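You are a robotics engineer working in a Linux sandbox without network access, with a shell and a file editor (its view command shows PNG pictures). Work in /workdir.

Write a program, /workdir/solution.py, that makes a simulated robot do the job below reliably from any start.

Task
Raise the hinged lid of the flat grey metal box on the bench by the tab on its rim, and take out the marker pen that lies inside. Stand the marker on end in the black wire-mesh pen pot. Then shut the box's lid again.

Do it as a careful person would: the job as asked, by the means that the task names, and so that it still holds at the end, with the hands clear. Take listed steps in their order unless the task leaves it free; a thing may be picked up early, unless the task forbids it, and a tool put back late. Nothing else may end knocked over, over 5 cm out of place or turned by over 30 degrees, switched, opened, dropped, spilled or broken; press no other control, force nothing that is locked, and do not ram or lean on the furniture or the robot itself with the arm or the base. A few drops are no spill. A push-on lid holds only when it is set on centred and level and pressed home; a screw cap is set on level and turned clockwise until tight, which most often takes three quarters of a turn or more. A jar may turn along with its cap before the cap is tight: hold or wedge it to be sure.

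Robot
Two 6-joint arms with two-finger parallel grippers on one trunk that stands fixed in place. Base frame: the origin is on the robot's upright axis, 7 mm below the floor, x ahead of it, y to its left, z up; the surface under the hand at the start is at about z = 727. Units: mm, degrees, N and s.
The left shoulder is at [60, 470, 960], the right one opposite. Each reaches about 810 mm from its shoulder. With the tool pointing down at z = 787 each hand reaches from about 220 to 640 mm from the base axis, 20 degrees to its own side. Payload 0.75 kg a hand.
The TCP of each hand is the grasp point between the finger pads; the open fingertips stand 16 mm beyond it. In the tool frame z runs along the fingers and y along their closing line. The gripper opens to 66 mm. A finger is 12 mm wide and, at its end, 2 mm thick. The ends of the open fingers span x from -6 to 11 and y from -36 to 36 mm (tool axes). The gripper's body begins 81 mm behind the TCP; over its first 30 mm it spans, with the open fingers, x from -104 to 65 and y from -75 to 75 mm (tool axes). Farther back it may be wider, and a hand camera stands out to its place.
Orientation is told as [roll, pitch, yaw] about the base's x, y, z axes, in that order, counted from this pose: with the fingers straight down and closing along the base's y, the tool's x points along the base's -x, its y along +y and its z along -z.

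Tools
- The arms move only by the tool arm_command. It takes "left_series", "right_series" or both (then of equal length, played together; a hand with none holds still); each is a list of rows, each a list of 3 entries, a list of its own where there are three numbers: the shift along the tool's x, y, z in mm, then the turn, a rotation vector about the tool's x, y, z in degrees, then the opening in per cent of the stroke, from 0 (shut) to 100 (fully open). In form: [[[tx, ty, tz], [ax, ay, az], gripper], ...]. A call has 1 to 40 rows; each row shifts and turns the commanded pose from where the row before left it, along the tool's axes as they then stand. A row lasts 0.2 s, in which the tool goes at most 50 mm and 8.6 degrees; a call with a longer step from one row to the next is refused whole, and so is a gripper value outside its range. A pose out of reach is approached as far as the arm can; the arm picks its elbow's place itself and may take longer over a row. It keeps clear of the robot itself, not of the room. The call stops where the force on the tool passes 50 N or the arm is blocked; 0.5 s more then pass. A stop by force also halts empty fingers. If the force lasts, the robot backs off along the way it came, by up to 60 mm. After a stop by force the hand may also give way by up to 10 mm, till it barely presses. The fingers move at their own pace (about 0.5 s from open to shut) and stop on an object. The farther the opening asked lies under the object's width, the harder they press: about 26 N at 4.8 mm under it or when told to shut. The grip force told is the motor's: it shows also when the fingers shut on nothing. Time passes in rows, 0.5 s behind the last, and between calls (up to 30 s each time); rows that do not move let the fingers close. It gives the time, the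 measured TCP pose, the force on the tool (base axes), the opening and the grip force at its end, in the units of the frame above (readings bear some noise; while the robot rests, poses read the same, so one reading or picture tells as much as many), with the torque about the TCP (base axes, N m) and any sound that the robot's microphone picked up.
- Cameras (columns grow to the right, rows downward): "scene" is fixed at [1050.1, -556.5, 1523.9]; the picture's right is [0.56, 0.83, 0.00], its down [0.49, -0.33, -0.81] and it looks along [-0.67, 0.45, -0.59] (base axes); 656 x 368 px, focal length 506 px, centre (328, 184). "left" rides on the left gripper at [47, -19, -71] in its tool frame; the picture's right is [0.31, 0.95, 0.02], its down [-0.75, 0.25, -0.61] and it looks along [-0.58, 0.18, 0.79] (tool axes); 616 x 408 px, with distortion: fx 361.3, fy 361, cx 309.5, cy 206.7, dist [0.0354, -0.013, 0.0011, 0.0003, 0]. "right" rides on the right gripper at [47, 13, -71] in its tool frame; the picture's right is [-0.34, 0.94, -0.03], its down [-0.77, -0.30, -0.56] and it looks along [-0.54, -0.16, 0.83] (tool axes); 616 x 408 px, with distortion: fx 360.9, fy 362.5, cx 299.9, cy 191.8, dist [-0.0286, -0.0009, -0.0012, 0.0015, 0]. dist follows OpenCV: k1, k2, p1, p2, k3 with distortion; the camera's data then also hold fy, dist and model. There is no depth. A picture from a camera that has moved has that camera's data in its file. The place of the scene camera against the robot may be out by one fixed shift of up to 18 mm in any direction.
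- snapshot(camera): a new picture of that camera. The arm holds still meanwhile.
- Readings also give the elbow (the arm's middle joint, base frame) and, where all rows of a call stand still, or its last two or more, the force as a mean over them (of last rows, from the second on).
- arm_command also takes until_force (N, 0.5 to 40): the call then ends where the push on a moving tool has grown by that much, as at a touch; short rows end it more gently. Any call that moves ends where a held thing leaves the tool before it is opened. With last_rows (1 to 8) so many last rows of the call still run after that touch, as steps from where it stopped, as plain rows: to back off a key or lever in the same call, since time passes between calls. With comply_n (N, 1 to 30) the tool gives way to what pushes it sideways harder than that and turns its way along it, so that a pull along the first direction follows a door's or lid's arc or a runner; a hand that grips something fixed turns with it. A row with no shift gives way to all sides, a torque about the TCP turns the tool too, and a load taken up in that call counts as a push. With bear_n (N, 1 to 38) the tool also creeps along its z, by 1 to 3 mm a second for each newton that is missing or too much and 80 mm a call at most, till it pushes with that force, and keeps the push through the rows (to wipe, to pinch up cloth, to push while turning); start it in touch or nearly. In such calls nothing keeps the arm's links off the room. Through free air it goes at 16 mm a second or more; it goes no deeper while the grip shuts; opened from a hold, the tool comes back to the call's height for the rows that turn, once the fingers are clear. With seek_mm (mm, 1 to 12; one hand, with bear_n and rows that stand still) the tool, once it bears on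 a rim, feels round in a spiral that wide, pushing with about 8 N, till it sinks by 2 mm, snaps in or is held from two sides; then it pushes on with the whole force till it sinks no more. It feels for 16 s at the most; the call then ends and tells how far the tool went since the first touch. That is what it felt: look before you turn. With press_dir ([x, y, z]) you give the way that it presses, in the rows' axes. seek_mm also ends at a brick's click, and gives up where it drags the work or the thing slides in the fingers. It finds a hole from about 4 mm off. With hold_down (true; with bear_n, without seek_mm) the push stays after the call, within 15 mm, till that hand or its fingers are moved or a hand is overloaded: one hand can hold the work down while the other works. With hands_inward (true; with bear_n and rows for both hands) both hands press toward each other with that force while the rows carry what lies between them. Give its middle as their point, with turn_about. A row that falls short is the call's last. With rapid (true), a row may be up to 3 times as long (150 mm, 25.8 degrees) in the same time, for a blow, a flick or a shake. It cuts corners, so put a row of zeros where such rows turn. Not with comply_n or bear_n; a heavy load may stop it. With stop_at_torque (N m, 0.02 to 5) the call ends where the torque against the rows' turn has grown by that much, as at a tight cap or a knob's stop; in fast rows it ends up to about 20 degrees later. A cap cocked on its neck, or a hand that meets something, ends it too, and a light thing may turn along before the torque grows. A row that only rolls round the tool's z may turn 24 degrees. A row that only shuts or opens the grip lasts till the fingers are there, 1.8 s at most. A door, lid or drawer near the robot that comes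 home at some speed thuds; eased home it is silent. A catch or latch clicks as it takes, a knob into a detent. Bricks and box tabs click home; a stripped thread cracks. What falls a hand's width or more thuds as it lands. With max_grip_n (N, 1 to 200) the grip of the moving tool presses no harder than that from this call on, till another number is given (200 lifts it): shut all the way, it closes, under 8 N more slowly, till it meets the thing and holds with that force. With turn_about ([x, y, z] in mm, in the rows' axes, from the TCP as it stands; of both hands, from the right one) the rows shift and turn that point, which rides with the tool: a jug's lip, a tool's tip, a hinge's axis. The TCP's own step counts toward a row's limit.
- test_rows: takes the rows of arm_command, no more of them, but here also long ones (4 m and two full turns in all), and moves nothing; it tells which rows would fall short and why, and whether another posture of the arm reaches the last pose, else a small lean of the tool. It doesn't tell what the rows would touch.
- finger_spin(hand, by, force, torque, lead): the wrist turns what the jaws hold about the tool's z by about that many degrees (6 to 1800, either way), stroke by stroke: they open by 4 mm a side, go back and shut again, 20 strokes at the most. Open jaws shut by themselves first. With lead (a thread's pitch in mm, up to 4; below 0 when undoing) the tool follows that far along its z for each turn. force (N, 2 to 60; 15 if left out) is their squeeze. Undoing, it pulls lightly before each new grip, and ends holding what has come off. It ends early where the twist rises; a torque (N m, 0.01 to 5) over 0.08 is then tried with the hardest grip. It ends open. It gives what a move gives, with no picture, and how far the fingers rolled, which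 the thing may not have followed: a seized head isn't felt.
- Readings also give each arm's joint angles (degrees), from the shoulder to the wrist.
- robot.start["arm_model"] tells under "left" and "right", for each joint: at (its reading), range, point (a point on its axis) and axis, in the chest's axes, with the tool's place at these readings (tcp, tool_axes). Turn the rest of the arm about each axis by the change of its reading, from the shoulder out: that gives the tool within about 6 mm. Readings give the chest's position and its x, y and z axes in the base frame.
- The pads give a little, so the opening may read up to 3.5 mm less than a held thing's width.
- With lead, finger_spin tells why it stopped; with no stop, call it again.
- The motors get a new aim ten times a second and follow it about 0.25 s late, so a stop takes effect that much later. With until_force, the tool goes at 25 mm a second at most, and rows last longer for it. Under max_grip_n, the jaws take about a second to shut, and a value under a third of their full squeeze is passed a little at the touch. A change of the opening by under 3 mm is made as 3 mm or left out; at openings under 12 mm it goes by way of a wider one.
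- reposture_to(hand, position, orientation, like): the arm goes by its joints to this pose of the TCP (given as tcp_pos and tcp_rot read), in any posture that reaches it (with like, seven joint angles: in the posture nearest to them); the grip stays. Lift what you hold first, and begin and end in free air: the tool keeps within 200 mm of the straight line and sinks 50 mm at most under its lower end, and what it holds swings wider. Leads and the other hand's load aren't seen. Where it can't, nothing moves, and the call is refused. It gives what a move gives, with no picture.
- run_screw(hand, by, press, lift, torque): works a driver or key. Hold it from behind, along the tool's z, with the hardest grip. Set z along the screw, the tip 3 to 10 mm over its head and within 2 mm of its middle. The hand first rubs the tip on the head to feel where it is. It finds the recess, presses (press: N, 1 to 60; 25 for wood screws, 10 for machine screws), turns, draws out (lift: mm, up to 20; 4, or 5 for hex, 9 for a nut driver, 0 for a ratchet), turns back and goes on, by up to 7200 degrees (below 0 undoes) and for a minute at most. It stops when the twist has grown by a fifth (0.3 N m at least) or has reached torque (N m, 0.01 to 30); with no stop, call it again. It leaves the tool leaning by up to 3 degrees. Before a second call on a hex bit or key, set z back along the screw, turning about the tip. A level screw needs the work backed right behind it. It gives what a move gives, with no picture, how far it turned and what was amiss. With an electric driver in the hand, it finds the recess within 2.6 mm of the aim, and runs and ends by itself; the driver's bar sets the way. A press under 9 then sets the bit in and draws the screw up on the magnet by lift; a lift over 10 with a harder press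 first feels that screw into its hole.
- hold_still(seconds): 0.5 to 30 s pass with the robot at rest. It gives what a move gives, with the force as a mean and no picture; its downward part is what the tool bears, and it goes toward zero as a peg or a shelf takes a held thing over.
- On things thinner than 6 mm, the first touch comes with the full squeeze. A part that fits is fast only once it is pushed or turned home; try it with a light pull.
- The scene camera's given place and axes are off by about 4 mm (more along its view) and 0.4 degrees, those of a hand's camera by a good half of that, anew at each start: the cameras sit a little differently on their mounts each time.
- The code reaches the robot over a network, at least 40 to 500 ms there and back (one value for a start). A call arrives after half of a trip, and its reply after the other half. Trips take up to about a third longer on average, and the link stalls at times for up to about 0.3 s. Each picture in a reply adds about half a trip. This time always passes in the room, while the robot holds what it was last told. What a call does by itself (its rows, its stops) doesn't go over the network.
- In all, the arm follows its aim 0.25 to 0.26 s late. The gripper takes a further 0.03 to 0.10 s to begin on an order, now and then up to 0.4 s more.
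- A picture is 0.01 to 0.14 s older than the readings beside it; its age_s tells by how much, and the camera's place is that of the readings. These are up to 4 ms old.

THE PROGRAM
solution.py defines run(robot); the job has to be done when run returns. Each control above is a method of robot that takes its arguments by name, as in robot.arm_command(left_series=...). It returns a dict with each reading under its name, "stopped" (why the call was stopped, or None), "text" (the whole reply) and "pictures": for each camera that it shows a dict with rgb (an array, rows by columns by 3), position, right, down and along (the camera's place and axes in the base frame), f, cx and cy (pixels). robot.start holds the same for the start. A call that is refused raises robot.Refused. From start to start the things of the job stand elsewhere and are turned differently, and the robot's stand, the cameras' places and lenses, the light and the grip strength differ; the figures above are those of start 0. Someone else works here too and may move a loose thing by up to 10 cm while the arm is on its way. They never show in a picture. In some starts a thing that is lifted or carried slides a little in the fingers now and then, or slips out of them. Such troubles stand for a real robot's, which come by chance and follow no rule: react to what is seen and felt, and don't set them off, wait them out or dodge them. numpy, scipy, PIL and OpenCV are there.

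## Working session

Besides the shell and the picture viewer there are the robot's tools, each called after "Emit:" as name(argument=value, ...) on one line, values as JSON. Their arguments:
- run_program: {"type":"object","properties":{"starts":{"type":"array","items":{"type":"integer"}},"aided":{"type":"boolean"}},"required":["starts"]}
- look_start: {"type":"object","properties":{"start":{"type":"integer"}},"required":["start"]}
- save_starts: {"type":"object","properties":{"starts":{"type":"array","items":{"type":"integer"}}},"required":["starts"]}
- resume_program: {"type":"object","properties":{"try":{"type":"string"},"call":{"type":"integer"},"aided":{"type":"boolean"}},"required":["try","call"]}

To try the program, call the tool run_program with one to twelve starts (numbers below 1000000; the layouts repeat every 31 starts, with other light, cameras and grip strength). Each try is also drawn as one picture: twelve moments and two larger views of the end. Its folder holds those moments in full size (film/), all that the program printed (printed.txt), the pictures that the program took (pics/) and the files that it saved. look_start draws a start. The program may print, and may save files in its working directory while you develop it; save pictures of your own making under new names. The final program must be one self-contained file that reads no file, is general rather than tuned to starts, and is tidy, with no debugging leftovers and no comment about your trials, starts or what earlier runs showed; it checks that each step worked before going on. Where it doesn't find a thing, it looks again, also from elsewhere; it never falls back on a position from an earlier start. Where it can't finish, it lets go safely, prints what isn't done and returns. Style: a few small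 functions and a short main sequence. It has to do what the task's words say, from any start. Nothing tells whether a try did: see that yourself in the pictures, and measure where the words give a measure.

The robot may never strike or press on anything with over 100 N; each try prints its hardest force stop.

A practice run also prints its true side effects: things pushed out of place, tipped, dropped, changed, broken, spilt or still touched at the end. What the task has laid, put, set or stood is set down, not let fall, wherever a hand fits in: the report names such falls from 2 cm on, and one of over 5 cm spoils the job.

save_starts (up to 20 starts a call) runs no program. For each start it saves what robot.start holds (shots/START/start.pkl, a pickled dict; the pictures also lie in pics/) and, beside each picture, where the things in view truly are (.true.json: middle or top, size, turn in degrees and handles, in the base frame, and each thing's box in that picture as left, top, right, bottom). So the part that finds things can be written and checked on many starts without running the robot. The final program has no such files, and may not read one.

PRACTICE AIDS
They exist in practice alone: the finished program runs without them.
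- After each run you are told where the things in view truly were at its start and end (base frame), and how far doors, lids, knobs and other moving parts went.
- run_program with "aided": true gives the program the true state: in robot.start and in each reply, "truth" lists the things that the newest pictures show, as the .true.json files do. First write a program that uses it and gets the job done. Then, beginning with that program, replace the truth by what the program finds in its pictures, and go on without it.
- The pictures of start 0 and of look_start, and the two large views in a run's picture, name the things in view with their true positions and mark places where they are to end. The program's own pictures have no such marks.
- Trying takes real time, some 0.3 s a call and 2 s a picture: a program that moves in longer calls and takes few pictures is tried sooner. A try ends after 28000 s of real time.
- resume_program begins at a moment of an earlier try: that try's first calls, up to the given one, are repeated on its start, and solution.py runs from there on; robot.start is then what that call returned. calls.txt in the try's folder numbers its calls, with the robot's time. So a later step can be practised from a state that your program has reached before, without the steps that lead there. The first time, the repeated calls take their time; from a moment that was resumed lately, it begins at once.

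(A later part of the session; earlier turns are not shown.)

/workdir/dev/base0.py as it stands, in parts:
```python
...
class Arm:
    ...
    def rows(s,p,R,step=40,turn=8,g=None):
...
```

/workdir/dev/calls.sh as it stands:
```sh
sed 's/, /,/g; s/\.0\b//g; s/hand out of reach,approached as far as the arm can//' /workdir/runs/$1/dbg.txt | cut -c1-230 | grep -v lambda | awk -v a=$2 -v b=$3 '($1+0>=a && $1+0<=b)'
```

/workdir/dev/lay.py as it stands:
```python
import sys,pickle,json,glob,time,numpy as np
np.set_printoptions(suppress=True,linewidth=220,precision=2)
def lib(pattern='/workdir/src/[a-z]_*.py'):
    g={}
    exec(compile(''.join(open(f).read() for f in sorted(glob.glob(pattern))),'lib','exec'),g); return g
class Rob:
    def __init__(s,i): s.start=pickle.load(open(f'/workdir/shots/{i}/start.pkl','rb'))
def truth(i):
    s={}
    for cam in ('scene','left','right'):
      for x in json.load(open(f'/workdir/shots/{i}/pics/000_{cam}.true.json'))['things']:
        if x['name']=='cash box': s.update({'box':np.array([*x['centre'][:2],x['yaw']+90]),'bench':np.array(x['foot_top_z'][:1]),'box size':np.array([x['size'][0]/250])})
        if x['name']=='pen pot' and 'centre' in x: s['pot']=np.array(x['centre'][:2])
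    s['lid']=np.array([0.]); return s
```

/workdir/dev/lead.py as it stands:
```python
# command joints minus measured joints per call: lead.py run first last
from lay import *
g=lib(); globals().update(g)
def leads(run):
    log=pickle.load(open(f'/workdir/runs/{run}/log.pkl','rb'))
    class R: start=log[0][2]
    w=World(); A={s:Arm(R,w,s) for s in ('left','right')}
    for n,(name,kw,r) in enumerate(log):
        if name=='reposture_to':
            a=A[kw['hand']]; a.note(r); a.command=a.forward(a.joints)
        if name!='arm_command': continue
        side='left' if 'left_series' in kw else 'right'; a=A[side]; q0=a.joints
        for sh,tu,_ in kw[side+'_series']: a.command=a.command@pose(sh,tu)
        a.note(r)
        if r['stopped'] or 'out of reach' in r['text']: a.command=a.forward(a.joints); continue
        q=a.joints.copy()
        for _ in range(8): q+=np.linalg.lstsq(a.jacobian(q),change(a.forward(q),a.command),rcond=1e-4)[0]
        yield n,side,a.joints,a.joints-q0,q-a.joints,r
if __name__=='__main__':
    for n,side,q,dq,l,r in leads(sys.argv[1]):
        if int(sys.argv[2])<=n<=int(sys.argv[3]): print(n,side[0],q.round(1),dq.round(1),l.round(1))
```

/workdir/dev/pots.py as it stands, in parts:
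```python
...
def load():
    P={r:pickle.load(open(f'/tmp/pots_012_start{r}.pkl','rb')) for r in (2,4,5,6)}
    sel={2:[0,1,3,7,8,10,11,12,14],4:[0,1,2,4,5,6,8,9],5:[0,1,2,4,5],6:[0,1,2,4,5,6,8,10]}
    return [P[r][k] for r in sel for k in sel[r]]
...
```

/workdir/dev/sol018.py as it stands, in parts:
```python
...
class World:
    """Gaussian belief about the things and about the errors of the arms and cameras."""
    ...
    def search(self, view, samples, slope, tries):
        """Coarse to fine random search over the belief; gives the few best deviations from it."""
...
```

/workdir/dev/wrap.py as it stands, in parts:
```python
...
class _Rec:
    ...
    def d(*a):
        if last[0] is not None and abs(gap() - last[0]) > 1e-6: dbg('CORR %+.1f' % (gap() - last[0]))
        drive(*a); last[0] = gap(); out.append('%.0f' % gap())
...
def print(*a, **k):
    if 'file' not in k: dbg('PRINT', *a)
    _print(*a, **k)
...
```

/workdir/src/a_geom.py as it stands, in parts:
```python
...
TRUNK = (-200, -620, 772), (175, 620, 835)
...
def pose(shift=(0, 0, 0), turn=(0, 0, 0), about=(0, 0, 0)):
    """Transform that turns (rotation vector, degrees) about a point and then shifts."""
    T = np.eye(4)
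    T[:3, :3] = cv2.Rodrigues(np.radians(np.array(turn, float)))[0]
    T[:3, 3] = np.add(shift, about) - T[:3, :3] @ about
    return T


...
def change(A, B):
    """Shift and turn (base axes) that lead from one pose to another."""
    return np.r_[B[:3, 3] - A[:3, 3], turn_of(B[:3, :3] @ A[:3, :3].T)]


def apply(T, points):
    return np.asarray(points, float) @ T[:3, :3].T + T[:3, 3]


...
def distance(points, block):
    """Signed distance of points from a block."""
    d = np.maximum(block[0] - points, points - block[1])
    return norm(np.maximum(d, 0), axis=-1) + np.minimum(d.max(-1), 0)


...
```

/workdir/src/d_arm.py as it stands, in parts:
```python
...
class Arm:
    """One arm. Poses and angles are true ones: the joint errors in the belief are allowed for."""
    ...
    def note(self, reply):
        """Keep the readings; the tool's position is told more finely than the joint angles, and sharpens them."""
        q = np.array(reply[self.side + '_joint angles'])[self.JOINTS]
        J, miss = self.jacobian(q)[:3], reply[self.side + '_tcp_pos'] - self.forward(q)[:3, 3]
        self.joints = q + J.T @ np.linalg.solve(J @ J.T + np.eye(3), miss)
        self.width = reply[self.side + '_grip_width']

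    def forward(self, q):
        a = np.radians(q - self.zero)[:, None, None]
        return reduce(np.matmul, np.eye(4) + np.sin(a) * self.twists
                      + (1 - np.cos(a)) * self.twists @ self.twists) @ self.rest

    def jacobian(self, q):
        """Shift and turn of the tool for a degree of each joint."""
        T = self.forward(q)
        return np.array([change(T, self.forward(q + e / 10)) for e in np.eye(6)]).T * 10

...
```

```bash
cd /workdir && cat dev/t25.py; sh dev/calls.sh 018_start10 19 27; python3 - <<'E'
import pickle
log=pickle.load(open('/workdir/runs/018_start10/log.pkl','rb'))
print(log[25][2]['text'])
log=pickle.load(open('/workdir/runs/016_start2/log.pkl','rb'))
print(log[91][2]['text'].split('\n')[0:2], log[95][2]['text'].split('\n')[0:2])
E
sh dev/calls.sh 016_start2 88 96; sh dev/calls.sh 016_start17 53 60
```

```text
from lay import *
globals().update(lib())
GB=np.array([(7,61,-92,17),(-7,61,-92,17),(7,-61,-92,17),(4,34,-51,28),(-2,-1,-127,23),(6,-2,-207,22),(58,-16,-84,6)],float)
for i in (17,22,3,5,14,10,1,4):
    r=Rob(i); w=World(); t=truth(i)
    for k,v in t.items(): w.assume(k,v,[1e-3]*len(v))
    a=Arm(r,w,'left'); arc=lid_arc(a); s=w.state()
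    for ang in (0,7,14) if i in(17,22) else (0,):
        s['lid'][0]=ang; q,o=arc[ang]; T=a.forward(q); L=unit((inv(lid_pose(s))@T)[:3,:3].T); c=a.clearance(s,o)(T); n=len(a.body)
        fing=free_room(s)(apply(T,np.concatenate([finger(sg,o,b)[1] for sg in(-1,1) for b in range(0,70,5)]))).min()
        print(i,ang,t['box'].round().astype(int),t['box size'],'y',L[1],'z',L[2],'op %.0f'%o,'guard',(distance(apply(T,GB[:,:3]),TRUNK)-GB[:,3]).round().astype(int),'fing %.0f'%fing,'body',c[:n].argmin(),int(c[:n].min()))
19 FIT 6 box 0.83 ok (0.83/55 0.83/56 0.51/15 0.56/21) [732.4] [386.5,22,4.4] [1.033] [-0]
20 33.9 left 10 p [245.1,104,1159.8] q [62,-22,112,5,33,21] F [5,-9,5] w 46.1 0.1
21 35.6 left 6 p [247.2,64.1,1143.6] q [65,-18,119,5,7,39] F [0,-1,7] w 46.1 0.1
22 36.9 left 0 p [247.5,44.2,1132.4] q [67,-13,126,10,-17,53] F [0,0,7] w 46.1 0
23 39.2 left 9 p [244.2,35.3,851.5] q [70,24,133,11,-42,70] F [3,-4,6] w 46.1 0
24 FIT 7 box 0.78 ok [730.3] [385.8,22.7,4.4] [1.035] [-0.1]
25 41.7 left 6 p [244.5,34.6,795.8] q [66,32,130,-3,-42,83] F [-5,6,9] w 46.1 0.2 NOTE ["left : row 4 (row 4: the arm would meet the robot's body; short by 5 mm and 1 degrees)"] None
26 42.9 left 3 p [244.6,34.5,795.7] q [66,32,130,-3,-42,83] F [-5,8,8] w 46.1 0.1
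27 44.9 left 7 p [236.4,61.1,815.8] q [64,26,137,-8,-43,85] F [2,-9,-12] w 46.1 0.1
time_s: 41.7
left_tcp_pos: [244.5, 34.6, 795.8]
left_tcp_rot: [-59.1, -7.0, 17.3]
left_ft_force: [-4.6, 6.0, 8.7]
left_wrist_torque: [0.35, 0.13, 0.08]
left_grip_width: 46.1
left_finger_force: 0.2
left_joint angles: [66.2, 31.9, 0.0, 130.3, -3.1, -41.5, 83.0]
left_elbow: [144.1, 279.0, 1182.6]
left hand out of reach, approached as far as the arm can: row 4 (row 4: the arm would meet the robot's body; short by 5.0 mm and 1.0 degrees)
right_tcp_pos: [342.5, -396.5, 1146.0]
right_tcp_rot: [3.7, -14.6, -0.6]
right_ft_force: [12.8, 4.7, 8.0]
right_wrist_torque: [0.12, -0.41, -0.04]
right_grip_width: 65.9
right_finger_force: 0.0
right_joint angles: [14.7, -20.6, 0.0, 95.7, -0.2, 89.9, 14.8]
right_elbow: [12.1, -483.0, 1262.0]
left joints allow a turn about the tool's z of: [0.0, -10.0]
chest position: [0.1, -0.1, 960.1]
chest axes: [[1.0, 0.0, 0.0], [0.0, 1.0, 0.0], [0.0, 0.0, 1.0]]
['time_s: 218.8', 'left_tcp_pos: [306.5, 38.4, 799.3]'] ['time_s: 227.0', 'left_tcp_pos: [365.0, 113.6, 931.8]']
88 213 left 4 p [307.3,48.5,822.5] q [71,35,127,35,-55,67] F [-5,10,6] w 27.4 1
89 214.4 left 4 p [304.4,45.2,801.8] q [70,36,125,33,-50,61] F [-6,10,6] w 31.4 0.8
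90 216.9 left 9 p [306.1,40.7,794.8] q [66,37,125,22,-48,64] F [-9,11,18] w 31.9 0.1
91 218.8 left 3 p [306.5,38.4,799.3] q [67,36,125,22,-48,64] F [0,0,2] w 42 0.1 NOTE ["left : row 1 (row 1: the arm can't take that pose from this posture; short by 0 mm and 3 degrees)"] None
92 220 left 3 p [306.5,38.4,799.4] q [67,36,125,22,-48,64] F [0,0,3] w 42 0
93 222 left 7 p [285,71.7,796.6] q [68,35,133,22,-54,66] F [3,-8,-12] w 43.4 0 NOTE ['heard: thud'] None
94 224.3 left 8 p [284,82,872.8] q [68,18,138,26,-43,60] F [4,-8,-12] w 43.4 0
95 227 left 25 p [365,113.6,931.8] q [49,5,126,-22,-3,90] F [2,1,-8] w 66.1 0.1 NOTE ["left : row 9 (row 9: the arm can't take that pose from this posture; short by 13 mm and 2 degrees)"] None
96 230.2 right 13 p [352.3,-399.7,1150.4] q [14,-19,94,-1,90,11] F [-9,-4,-10] w 65.8 0.1
53 144.1 right 5 p [301.7,-279.5,840.4] q [77,29,146,86,-74,-6] F [-3,-8,16] w 19.4 27.8
55 146.9 right 3 p [301.8,-279.4,840.4] q [77,29,146,86,-74,-6] F [-1,-2,-1] w 32.4 0.1
56 148.7 right 7 p [278.8,-274.9,853.2] q [83,26,147,93,-75,-8] F [3,8,-13] w 32.4 0 NOTE ["right : row 5 (row 5: the arm would meet the robot's body; short by 3 mm and 0 degrees)"] None
57 154.5 left 25 p [353.4,386.4,1147.3] q [14,-20,96,3,86,12] F [11,-4,7] w 65.9 0
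58 155.8 right 3 p [278.7,-274.9,853.2] q [83,26,147,93,-75,-8] F [3,7,-15] w 32.4 0
59 156.9 right 7 p [278.7,-274.9,853.2] q [83,26,147,93,-75,-8] F [2,6,-14] w 32.4 0.1 NOTE ["right : row 1 (row 1: the arm would meet the robot's body; short by 11 mm and 1 degrees)"] None
60 165.1 right 37 p [349.1,-399.6,1150.7] q [13,-21,95,1,88,12] F [3,1,-8] w 65.9 0.1
```

```bash
cd /workdir/dev && cat > t29.py <<'E'
from lead import *
import os
np.set_printoptions(precision=2,suppress=True,linewidth=200)
def data(run):
    log=pickle.load(open(f'/workdir/runs/{run}/log.pkl','rb'))
    class R: start=log[0][2]
    w=World(); A={s:Arm(R,w,s) for s in ('left','right')}
    for n,side,q,dq,l,r in leads(run):
        J=A[side].jacobian(q); tau=J[:3].T@r[side+'_ft_force']*57.3/1000+J[3:].T@r[side+'_wrist_torque']
        yield n,side,q,l,tau,J[2]*.0573
if len(sys.argv)>1:
    for n,side,q,l,tau,g in data(sys.argv[1]):
        if int(sys.argv[2])<=n<=int(sys.argv[3]): print(n,side[0],q.round(),l.round(1),tau.round(1))
else:
  for run in ('016_start14','016_start2','013_start16','013_start6','012_start4','012_start5'):
    D=list(data(run))
    for side in ('left','right'):
        X=[d for d in D if d[1]==side and abs(d[2][4])>20][:24 if side=='left' else 9]
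        out=[]
        for j in range(6):
            M=np.array([[d[4][j],1]+[d[5][j]]*(j in (1,2)) for d in X]); y=np.array([d[3][j] for d in X]); c=np.linalg.lstsq(M,y,rcond=None)[0]
            out.append('%s%.2f'%(c.round(2).tolist(),np.std(y-M@c)))
        print(run,side[0],*out)
E
python3 t29.py | sed 's/, /,/g'; python3 t29.py 016_start17 50 66;  python3 t29.py 016_start2 88 99
```

```text
016_start14 l [-0.23,0.26]0.32 [-0.27,-1.24,-2.71]0.55 [-0.09,0.66,1.77]0.21 [-0.08,-0.0]0.45 [0.01,-0.16]0.31 [-1.14,0.18]0.33
016_start14 r [-0.09,0.17]0.32 [-0.31,-0.03,-0.13]0.51 [-0.04,0.98,2.84]0.39 [-0.23,-0.28]0.24 [-0.07,-0.17]0.15 [-1.39,0.04]0.33
016_start2 l [-0.11,0.23]0.31 [-0.29,-0.69,-1.64]0.43 [-0.08,0.48,1.76]0.26 [-0.16,0.05]0.49 [-0.01,-0.0]0.26 [-2.54,0.28]0.46
016_start2 r [-0.04,0.09]0.40 [-0.46,-0.71,-1.9]0.54 [-0.07,0.32,0.62]0.16 [-0.38,-0.14]0.39 [-0.07,-0.14]0.10 [-2.44,0.04]0.43
013_start16 l [-0.07,0.08]0.37 [-0.28,-1.31,-2.9]0.61 [-0.09,0.01,-0.06]0.40 [-0.58,-0.15]0.48 [-0.04,0.0]0.38 [0.34,0.03]0.30
013_start16 r [0.04,-0.1]0.19 [-0.28,0.3,1.3]0.36 [-0.03,-0.08,-1.5]0.39 [0.01,0.33]0.51 [-0.05,-0.19]0.27 [4.57,-0.14]0.32
013_start6 l [-0.16,0.26]0.36 [-0.27,-1.09,-2.03]0.53 [-0.04,-0.02,-0.08]0.44 [-0.19,-0.15]0.47 [-0.07,-0.11]0.36 [-0.92,0.11]0.31
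013_start6 r [-0.02,0.16]0.21 [-0.34,-0.09,0.07]0.69 [-0.09,0.8,2.73]0.26 [-0.2,-0.07]0.32 [0.01,-0.32]0.30 [1.11,0.06]0.30
012_start4 l [-0.07,0.24]0.23 [-0.24,-0.38,-0.59]0.82 [-0.11,0.28,0.55]0.34 [-0.1,-0.07]0.36 [0.09,-0.32]0.28 [-0.75,0.14]0.23
012_start4 r [-0.01,0.13]0.28 [-0.23,-0.42,-0.86]0.88 [-0.01,-0.4,-1.89]0.29 [-0.37,0.02]0.44 [-0.06,-0.34]0.33 [0.21,-0.08]0.32
012_start5 l [-0.07,0.04]0.18 [-0.32,-0.21,-0.5]0.66 [-0.11,1.11,3.53]0.22 [-0.17,-0.17]0.32 [0.06,-0.11]0.28 [-2.48,0.28]0.40
012_start5 r [-0.15,0.2]0.25 [-0.34,-0.19,-0.05]0.51 [-0.07,-0.07,-0.48]0.42 [-0.0,-0.11]0.44 [-0.09,-0.16]0.37 [5.81,0.08]0.25
50 r [ 77.  -2. 147.  97. -74. -38.] [ 0.3  0.6  0.4  0.1 -0.2 -0.1] [-0.  -1.5 -1.7 -0.9 -0.4 -0. ]
51 r [ 77.  25. 147.  87. -73. -10.] [ 0.3  1.   0.   0.1 -0.2  0.9] [-1.  -1.3  1.9  1.1 -1.4 -0. ]
52 r [ 77.  26. 147.  87. -73.  -9.] [0.4 0.8 0.8 0.4 0.1 0.4] [ 0.9 -1.7 -2.  -1.2 -0.5 -0. ]
53 r [ 77.  29. 146.  86. -73.  -6.] [ 0.4  1.1 -0.2  0.3  0.7  0.9] [-1.3 -2.7  2.3  1.4 -2.6 -0.1]
55 r [ 77.  29. 146.  86. -74.  -6.] [ 0.4  1.  -0.1  0.3  0.8  1. ] [-0.3  0.4  0.9  0.4 -0.1  0. ]
57 l [ 14. -20.  96.   3.  86.  12.] [ 0.6 -0.6 -0.1 -1.   0.8  0.5] [ 0.1 -0.2 -4.   0.3 -2.9  0. ]
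58 r [ 83.  26. 147.  93. -75.  -8.] [-0.  0. -0. -0. -0. -0.] [ 1.   2.4 -2.1 -1.1  3.3 -0. ]
60 r [ 13. -21.  95.   1.  88.  12.] [ 1.5 -0.4 -0.8 -1.5  0.   1.5] [ 0.2  2.8  2.1  0.1 -0.6 -0.1]
61 r [ -6.  -2. 127.  31.  88. -40.] [ 0.2  0.9  0.1 -0.5 -0.6  0.6] [ 0.1 -1.3 -1.2  0.6  0.8  0. ]
63 r [44. 29. 78. 37. 77. 24.] [ 0.3  1.  -0.5 -0.2 -0.7  0.4] [ 2.   0.1  4.4 -0.8  3.8 -0.1]
65 r [ -6.  -2. 127.  30.  88. -41.] [ 0.3 -0.9  0.2 -0.6 -0.6  0.6] [-1.3  0.4 -3.9  0.8 -3.2  0. ]
88 l [ 71.  35. 127.  35. -55.  67.] [ 0.4  0.6 -0.3  0.2  0.1  0.2] [-0.6 -1.7  1.8  0.7 -1.1  0. ]
89 l [ 70.  36. 125.  33. -50.  61.] [-0.1  0.6 -0.3  0.2  0.3  0.3] [ 0.2 -1.5  2.2  0.5 -0.7  0.1]
90 l [ 67.  37. 125.  22. -48.  64.] [0.  2.  0.1 0.3 0.8 1. ] [ 0.9 -6.7  0.1  0.  -2.3 -0.1]
92 l [ 67.  36. 125.  22. -48.  64.] [-0.  0. -0. -0.  0. -0.] [ 0.2 -1.  -0.4 -0.1 -0.1 -0. ]
93 l [ 68.  35. 133.  22. -54.  66.] [ 0.4 -5.4 -0.5  1.4  4.  -2. ] [ 0.6  4.7  0.1 -0.4  2.1 -0.1]
94 l [ 68.  18. 138.  27. -43.  60.] [ 0.4 -4.8 -1.8  3.3  4.6 -4.3] [ 0.2  4.4  0.3 -0.1  1.2 -0. ]
96 r [ 14. -19.  94.  -1.  90.  11.] [ 1.2  0.9 -0.7 -1.3  0.3  0.9] [-0.3  1.   4.4 -0.2  2.2 -0. ]
97 l [47.  5. 89. 20. 79. 16.] [ 0.1  1.5 -0.1  0.3  0.   0.2] [ 0.7  1.2  3.4 -0.4  1.6  0. ]
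99 l [ 13. -22.  95.   2.  88.  12.] [ 2.3  0.2  0.4 -2.3  0.5  1.8] [ 0.2 -0.1 -4.1  0.3 -3.1  0. ]
```

```bash
cd /workdir/dev && cat > t30.py <<'E'
from lay import *
globals().update(lib())
run,a0,b0=sys.argv[1],int(sys.argv[2]),int(sys.argv[3])
log=pickle.load(open(f'/workdir/runs/{run}/log.pkl','rb'))
class R: start=log[0][2]
w=World(); A={s:Arm(R,w,s) for s in ('left','right')}
import re
for n,(name,kw,r) in enumerate(log):
    if name!='arm_command': continue
    side='left' if 'left_series' in kw else 'right'; a=A[side]
    m=re.search(r'row (\d+)',r['text']); rows=kw[side+'_series']
    for sh,tu,_ in rows[:int(m[1]) if m and len(sys.argv)<5 else None]: a.command=a.command@pose(sh,tu)
    a.note(r)
    if r['stopped']: a.command=a.forward(a.joints)
    if a0<=n<=b0: print(n,side[0],len(rows),m and m[1],a.forward(a.joints)[:3,3].round(),change(a.forward(a.joints),a.command).round(1))
E
python3 t30.py 016_start2 88 99; echo; python3 t30.py 016_start2 88 99 all; echo; python3 t30.py 016_start17 53 66; echo;  python3 t30.py 016_start17 53 66 all; python3 - <<'E'
import pickle
log=pickle.load(open('/workdir/runs/016_start2/log.pkl','rb'))
for n in (91,92,93): print(log[n][1]['left_series'][:2], [l for l in log[n][2]['text'].split('\n') if 'left ' in l])
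E
```

```text
88 l 4 None [307.  48. 823.] [-2.7 -1.6 -4.3  0.2  0.3 -0.2]
89 l 4 None [304.  45. 802.] [ 0.9  0.4 -4.2  0.2  0.5  0.4]
90 l 9 None [306.  41. 795.] [ -3.6   7.6 -20.3   1.9   2.2   0.6]
91 l 3 1 [307.  38. 799.] [ -3.9   9.9 -24.8   2.5   2.5   0.8]
92 l 3 None [307.  38. 799.] [ -3.9   9.9 -24.9   2.5   2.5   0.8]
93 l 7 None [285.  72. 797.] [-1.6 -3.4  9.6  0.9  2.   0.5]
94 l 8 None [284.  82. 873.] [ 1.4 -4.4  8.2  1.5  1.9  0.6]
95 l 25 9 [365. 114. 932.] [13.6  0.4 20.1  1.8  2.5  0.9]
96 r 13 None [ 352. -400. 1150.] [ 2.8  2.6 -0.5 -1.   0.2 -0.1]
97 l 25 None [ 288.  123. 1046.] [18.6 -7.  13.3  2.8  3.7  1. ]
99 l 13 None [ 349.  398. 1158.] [ 16.4 -10.4  25.3   3.7   3.2   0.9]

88 l 4 None [307.  48. 823.] [-2.7 -1.6 -4.3  0.2  0.3 -0.2]
89 l 4 None [304.  45. 802.] [ 0.9  0.4 -4.2  0.2  0.5  0.4]
90 l 9 None [306.  41. 795.] [ -3.6   7.6 -20.3   1.9   2.2   0.6]
91 l 3 1 [307.  38. 799.] [ -3.9   9.9 -24.8   2.5   2.5   0.8]
92 l 3 None [307.  38. 799.] [ -3.9   9.9 -24.9   2.5   2.5   0.8]
93 l 7 None [285.  72. 797.] [-1.6 -3.4  9.6  0.9  2.   0.5]
94 l 8 None [284.  82. 873.] [ 1.4 -4.4  8.2  1.5  1.9  0.6]
95 l 25 9 [365. 114. 932.] [-12.2 278.9 224.   45.    9.4 -11.6]
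96 r 13 None [ 352. -400. 1150.] [ 2.8  2.6 -0.5 -1.   0.2 -0.1]
97 l 25 None [ 288.  123. 1046.] [ -0.1 208.3 203.8  46.1  10.5 -11.1]
99 l 13 None [ 349.  398. 1158.] [ 69.4  31.5 348.5  47.    9.9 -11.4]

53 r 5 None [ 302. -279.  840.] [-2.5 -0.3 -7.   0.   0.8 -0.1]
55 r 3 None [ 302. -279.  840.] [-2.6 -0.4 -7.   0.2  0.9 -0.1]
56 r 7 5 [ 279. -275.  853.] [-5.  -0.4  3.5  0.3 -0.1  0.1]
57 l 25 None [ 353.  386. 1147.] [-4.3  1.5  3.1  0.8 -0.2  0.1]
58 r 3 None [ 279. -275.  853.] [-4.9 -0.4  3.6  0.3 -0.1  0. ]
59 r 7 1 [ 279. -275.  853.] [-10.2   4.3  11.5   1.6  -0.7  -0.1]
60 r 37 None [ 349. -400. 1151.] [-14.6  -1.7  15.7   1.   -2.   -0.5]
61 r 13 None [ 272. -389.  944.] [-11.3   1.1   3.    0.8   0.2  -0.4]
63 r 13 None [324. -49. 946.] [-9.5  5.4 11.6  1.2 -0.7 -0.5]
65 r 13 None [ 273. -394.  943.] [-11.6   1.1   8.8   0.6  -1.5  -0.2]

53 r 5 None [ 302. -279.  840.] [-2.5 -0.3 -7.   0.   0.8 -0.1]
55 r 3 None [ 302. -279.  840.] [-2.6 -0.4 -7.   0.2  0.9 -0.1]
56 r 7 5 [ 279. -275.  853.] [-10.4   0.3   5.2   0.3  -0.1  -0. ]
57 l 25 None [ 353.  386. 1147.] [-4.3  1.5  3.1  0.8 -0.2  0.1]
58 r 3 None [ 279. -275.  853.] [-10.3   0.3   5.2   0.3  -0.1  -0.1]
59 r 7 1 [ 279. -275.  853.] [-43.8   8.5  23.2   2.3   0.6  -0.2]
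60 r 37 None [ 349. -400. 1151.] [-41.8  -1.2  24.3   1.7  -0.8  -0.5]
61 r 13 None [ 272. -389.  944.] [-43.2   4.3  13.5   1.5   1.4  -0.4]
63 r 13 None [324. -49. 946.] [-41.1   8.4  25.1   1.9   0.6  -0.6]
65 r 13 None [ 273. -394.  943.] [-43.4   4.2  19.2   1.3  -0.2  -0.3]
[[[0.0, 0.0, 0.0], [0.0, 0.0, 0.0], np.float64(65.03647208983148)], [[0.0, 0.0, 0.0], [0.0, 0.0, 0.0], np.float64(65.03647208983148)]] ["left hand out of reach, approached as far as the arm can: row 1 (row 1: the arm can't take that pose from this posture; short by 0.0 mm and 3.0 degrees)", "left joints allow a turn about the tool's z of: [150.0, -110.0]"]
[[[5.684341886080802e-14, 1.1368683772161603e-13, 2.842170943040401e-14], [0.0, 0.0, 0.0], np.float64(65.03647208983148)], [[5.684341886080802e-14, 1.1368683772161603e-13, 2.842170943040401e-14], [0.0, 0.0, 0.0], np.float64(65.03647208983148)]] ["left joints allow a turn about the tool's z of: [150.0, -110.0]"]
[[[-3.551188623523501, -14.422084476971463, -10.136094472001076], [1.6447528521607617, -0.41383305307486246, -0.7262565238634661], np.float64(65.03647208983148)], [[-0.09041999778003174, -0.151345359705374, -5.85308357240001], [-0.001791008443273106, 0.007727831167794192, -0.005750934542600309], np.float64(65.03647208983148)]] ["left joints allow a turn about the tool's z of: [60.0, -40.0]"]
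```

```bash
cd /workdir && sh dev/calls.sh 018_start7 232 238; sh dev/calls.sh 018_start9 137 143; sh dev/calls.sh 016_start22 87 93; sh dev/calls.sh 016_start14 88 96
```

```text
232 371.6 left 3 p [320.6,36.3,841] q [62,34,127,10,-57,89] F [3,-5,5] w 21.8 0.5
233 FIT 36 box 0.73 ok [724.7] [419.5,11.6,-1.1] [1.006] [16.6]
234 373.8 left 3 p [312.9,36.3,815.4] q [63,38,127,9,-59,86] F [-3,7,9] w 21.8 0.9
235 375.1 left 3 p [305.7,34.5,794.5] q [63,41,126,8,-60,83] F [-3,7,10] w 21.6 0 NOTE ['heard: thud'] None
236 377.9 left 11 p [302.3,31.9,779.6] q [61,44,125,-1,-62,80] F [-9,9,20] w 24.6 0.1
237 379.1 left 3 p [302.6,31.9,780.1] q [61,44,125,-1,-62,80] F [-8,10,22] w 34.6 0
238 380.7 left 5 p [288.3,34.1,777.6] q [60,42,126,-6,-58,82] F [4,-6,-15] w 34.6 0.1
137 FIT 24 box 0.59 ok [721] [439.7,93.4,8.1] [1.017] [16.1]
138 249.1 left 3 p [349.3,118,816.5] q [58,35,136,19,-63,87] F [-4,7,9] w 21.2 0.4
139 250.4 left 3 p [345.7,117.7,795.5] q [58,38,135,17,-64,84] F [-5,4,9] w 24.3 0.7
140 253.8 left 13 p [349.3,117.9,781.5] q [52,44,134,4,-71,83] F [-9,9,16] w 25.9 4.1 NOTE ['heard: thud'] None
141 255.3 left 3 p [348.6,119,777.6] q [52,44,134,3,-71,82] F [-4,6,13] w 34.7 2.1
142 256.7 left 3 p [331.8,116.7,775.9] q [52,42,136,-2,-68,84] F [2,-4,-17] w 34 0
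143 258.7 left 6 p [323.6,116.5,847.2] q [57,27,141,9,-62,81] F [5,-5,-16] w 34 0
87 205.5 left 4 p [294.3,163.3,832.9] q [62,24,150,22,-61,81] F [-5,6,6] w 27.4 0.6
88 206.7 left 3 p [289.7,160.8,815.2] q [62,25,149,20,-56,76] F [-6,7,6] w 30.4 0.3
89 208.2 left 5 p [287,158.4,793.4] q [53,25,147,-3,-46,82] F [-5,5,-10] w 35.6 0.6
90 210.2 left 7 p [287,157.1,778] q [52,30,146,-5,-53,80] F [-5,4,11] w 35.6 0.1 NOTE ['heard: thud'] None
91 212.2 left 3 p [287.1,157.1,778.1] q [52,30,146,-5,-53,80] F [2,-1,1] w 45.5 0
92 214 left 6 p [273.4,150.4,784] q [49,24,144,-24,-38,100] F [-5,4,-12] w 45.5 0
93 215.8 left 6 p [263.6,151.6,851.6] q [58,10,150,0,-37,80] F [8,-7,-13] w 45.5 0.1
88 242.4 left 4 p [341.8,67.2,909.9] q [58,18,131,12,-42,93] F [2,-2,7] w 20.7 0.1
89 243.9 left 4 p [325.5,70.2,893.4] q [60,21,134,12,-49,91] F [2,-3,6] w 20.8 0.3
90 245.5 left 4 p [309.8,68.6,876.4] q [62,24,136,11,-55,90] F [2,-2,5] w 20.9 0.5
91 FIT 32 box 0.73 ok [710.9] [379.8,40.4,-1.9] [1.034] [32.9]
92 248.3 left 4 p [298.3,68.4,851.6] q [63,28,136,10,-59,88] F [1,-3,5] w 20.8 0.7
93 249.7 left 3 p [288.9,71.7,832.1] q [63,32,137,8,-63,84] F [2,-4,4] w 24 0.5
94 251.2 left 4 p [283.6,66.7,812.3] q [63,35,135,6,-63,80] F [-3,9,7] w 24.1 1.2
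95 252.8 left 4 p [279.9,67.1,789.4] q [59,37,134,-6,-59,79] F [-5,5,6] w 27.3 1
96 255.4 left 9 p [280.1,63,771.7] q [58,40,132,-10,-56,77] F [-4,5,8] w 30.9 2
```

```bash
cd /workdir/dev && cat > t31.py <<'E'
from lay import *
globals().update(lib())
GB=np.array([(7,61,-92,17),(-7,61,-92,17),(7,-61,-92,17),(4,34,-51,28),(-2,-1,-127,23),(6,-2,-207,22),(58,-16,-84,6)],float)
import os
for d in sorted(glob.glob('/workdir/runs/01*')):
    if not os.path.exists(d+'/log.pkl'): continue
    log=pickle.load(open(d+'/log.pkl','rb'))
    class R: start=log[0][2]
    w=World(); A={s:Arm(R,w,s) for s in ('left','right')}
    for n,(name,kw,r) in enumerate(log):
        if name=='arm_command' and "robot's body" in r['text']:
            side='left' if 'left_series' in kw else 'right'; a=A[side]; a.note(r); T=a.forward(a.joints)
            print(d[14:],n,side[0],r['text'].split('short by ')[1][:4],'w%.0f'%a.width,T[:3,3].round(),T[:3,2].round(2),(distance(apply(T,GB[:,:3]),TRUNK)-GB[:,3]).round().astype(int),(distance(apply(T,a.body[:,:3]),TRUNK)-a.body[:,3]).round().astype(int))
E
python3 t31.py
```

```text
013_start17 10 l 14.0 w50 [256.  46. 798.] [ 0.36 -0.79 -0.5 ] [21 34 58 29 24 45  5] [ 62  44  32  30  28  48  27  13  11   9  79  54   8  15  26 -17]
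013_start17 22 l 9.0  w51 [252.  50. 798.] [ 0.34 -0.78 -0.52] [19 32 58 26 24 50  6] [ 61  43  30  27  26  47  26  12   9   7  79  54   9  18  31 -16]
013_start17 34 l 8.0  w51 [252.  46. 798.] [ 0.34 -0.78 -0.52] [19 32 58 26 24 49  6] [ 61  43  31  27  26  48  26  12   9   7  79  54   8  17  30 -16]
013_start17 46 l 7.0  w51 [261.  43. 795.] [ 0.35 -0.79 -0.5 ] [28 41 59 35 27 44  2] [ 64  47  38  36  34  49  30  19  17  16  85  59  12  16  25 -19]
013_start22 10 l 11.0 w59 [269. 146. 794.] [ 0.52 -0.63 -0.58] [14 26 60 31 23 58  3] [ 64  45  30  24  19  49  29  13   7   2  71  49   7  20  39 -17]
013_start22 22 l 3.0  w55 [268. 147. 794.] [ 0.51 -0.64 -0.57] [14 26 59 30 22 56  2] [ 63  44  30  24  19  49  28  13   7   2  70  48   6  18  37 -17]
013_start22 34 l 7.0  w59 [264. 150. 796.] [ 0.5  -0.63 -0.6 ] [12 24 60 28 24 63  5] [ 64  44  29  21  17  49  28  11   4   0  71  50   8  24  43 -14]
013_start22 36 l 6.0  w59 [250. 168. 812.] [ 0.48 -0.64 -0.59] [ 0 12 67 15 33 78 21] [ 69  46  26  11   5  57  33  11  -7 -12  70  51  17  39  59   2]
013_start22 45 l 14.0 w55 [267. 152. 797.] [ 0.53 -0.63 -0.57] [12 24 59 29 22 58  3] [ 63  43  28  21  17  49  27  11   5   0  69  47   6  21  39 -16]
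013_start22 47 l 5.0  w55 [254. 168. 813.] [ 0.52 -0.64 -0.57] [ 1 13 67 17 31 75 19] [ 69  46  26  11   6  57  33  11  -7 -11  69  50  16  37  56   0]
016_start17 56 r 3.0  w32 [ 279. -275.  853.] [ 0.95 -0.13 -0.27] [25 39 20 37 31 46  0] [28 28 30 31 32  8  8 10 11 13 90 63 15 26 33 -6]
016_start17 59 r 11.0 w32 [ 279. -275.  853.] [ 0.95 -0.13 -0.27] [25 38 20 37 31 46  0] [28 28 29 31 32  8  8 10 11 13 90 63 15 26 33 -6]
018_start10 25 l 5.0  w46 [245.  35. 796.] [ 0.32 -0.8  -0.51] [14 27 53 20 18 45  4] [ 56  37  25  22  21  43  20   6   3   2  74  48   3  12  25 -12]
018_start10 52 l 7.0  w46 [245.  32. 798.] [ 0.31 -0.81 -0.5 ] [15 28 54 21 20 46  5] [ 57  38  26  24  22  44  22   7   5   3  75  50   4  13  26 -11]
018_start10 79 l 5.0  w46 [243.  34. 796.] [ 0.3  -0.81 -0.51] [14 27 53 20 19 45  5] [ 56  37  25  23  21  43  21   6   4   2  75  49   4  13  26 -12]
018_start10 106 l 7.0  w46 [244.  32. 797.] [ 0.3  -0.81 -0.51] [15 28 54 20 20 46  6] [ 57  38  26  24  22  44  22   7   4   3  76  50   5  14  26 -11]
```

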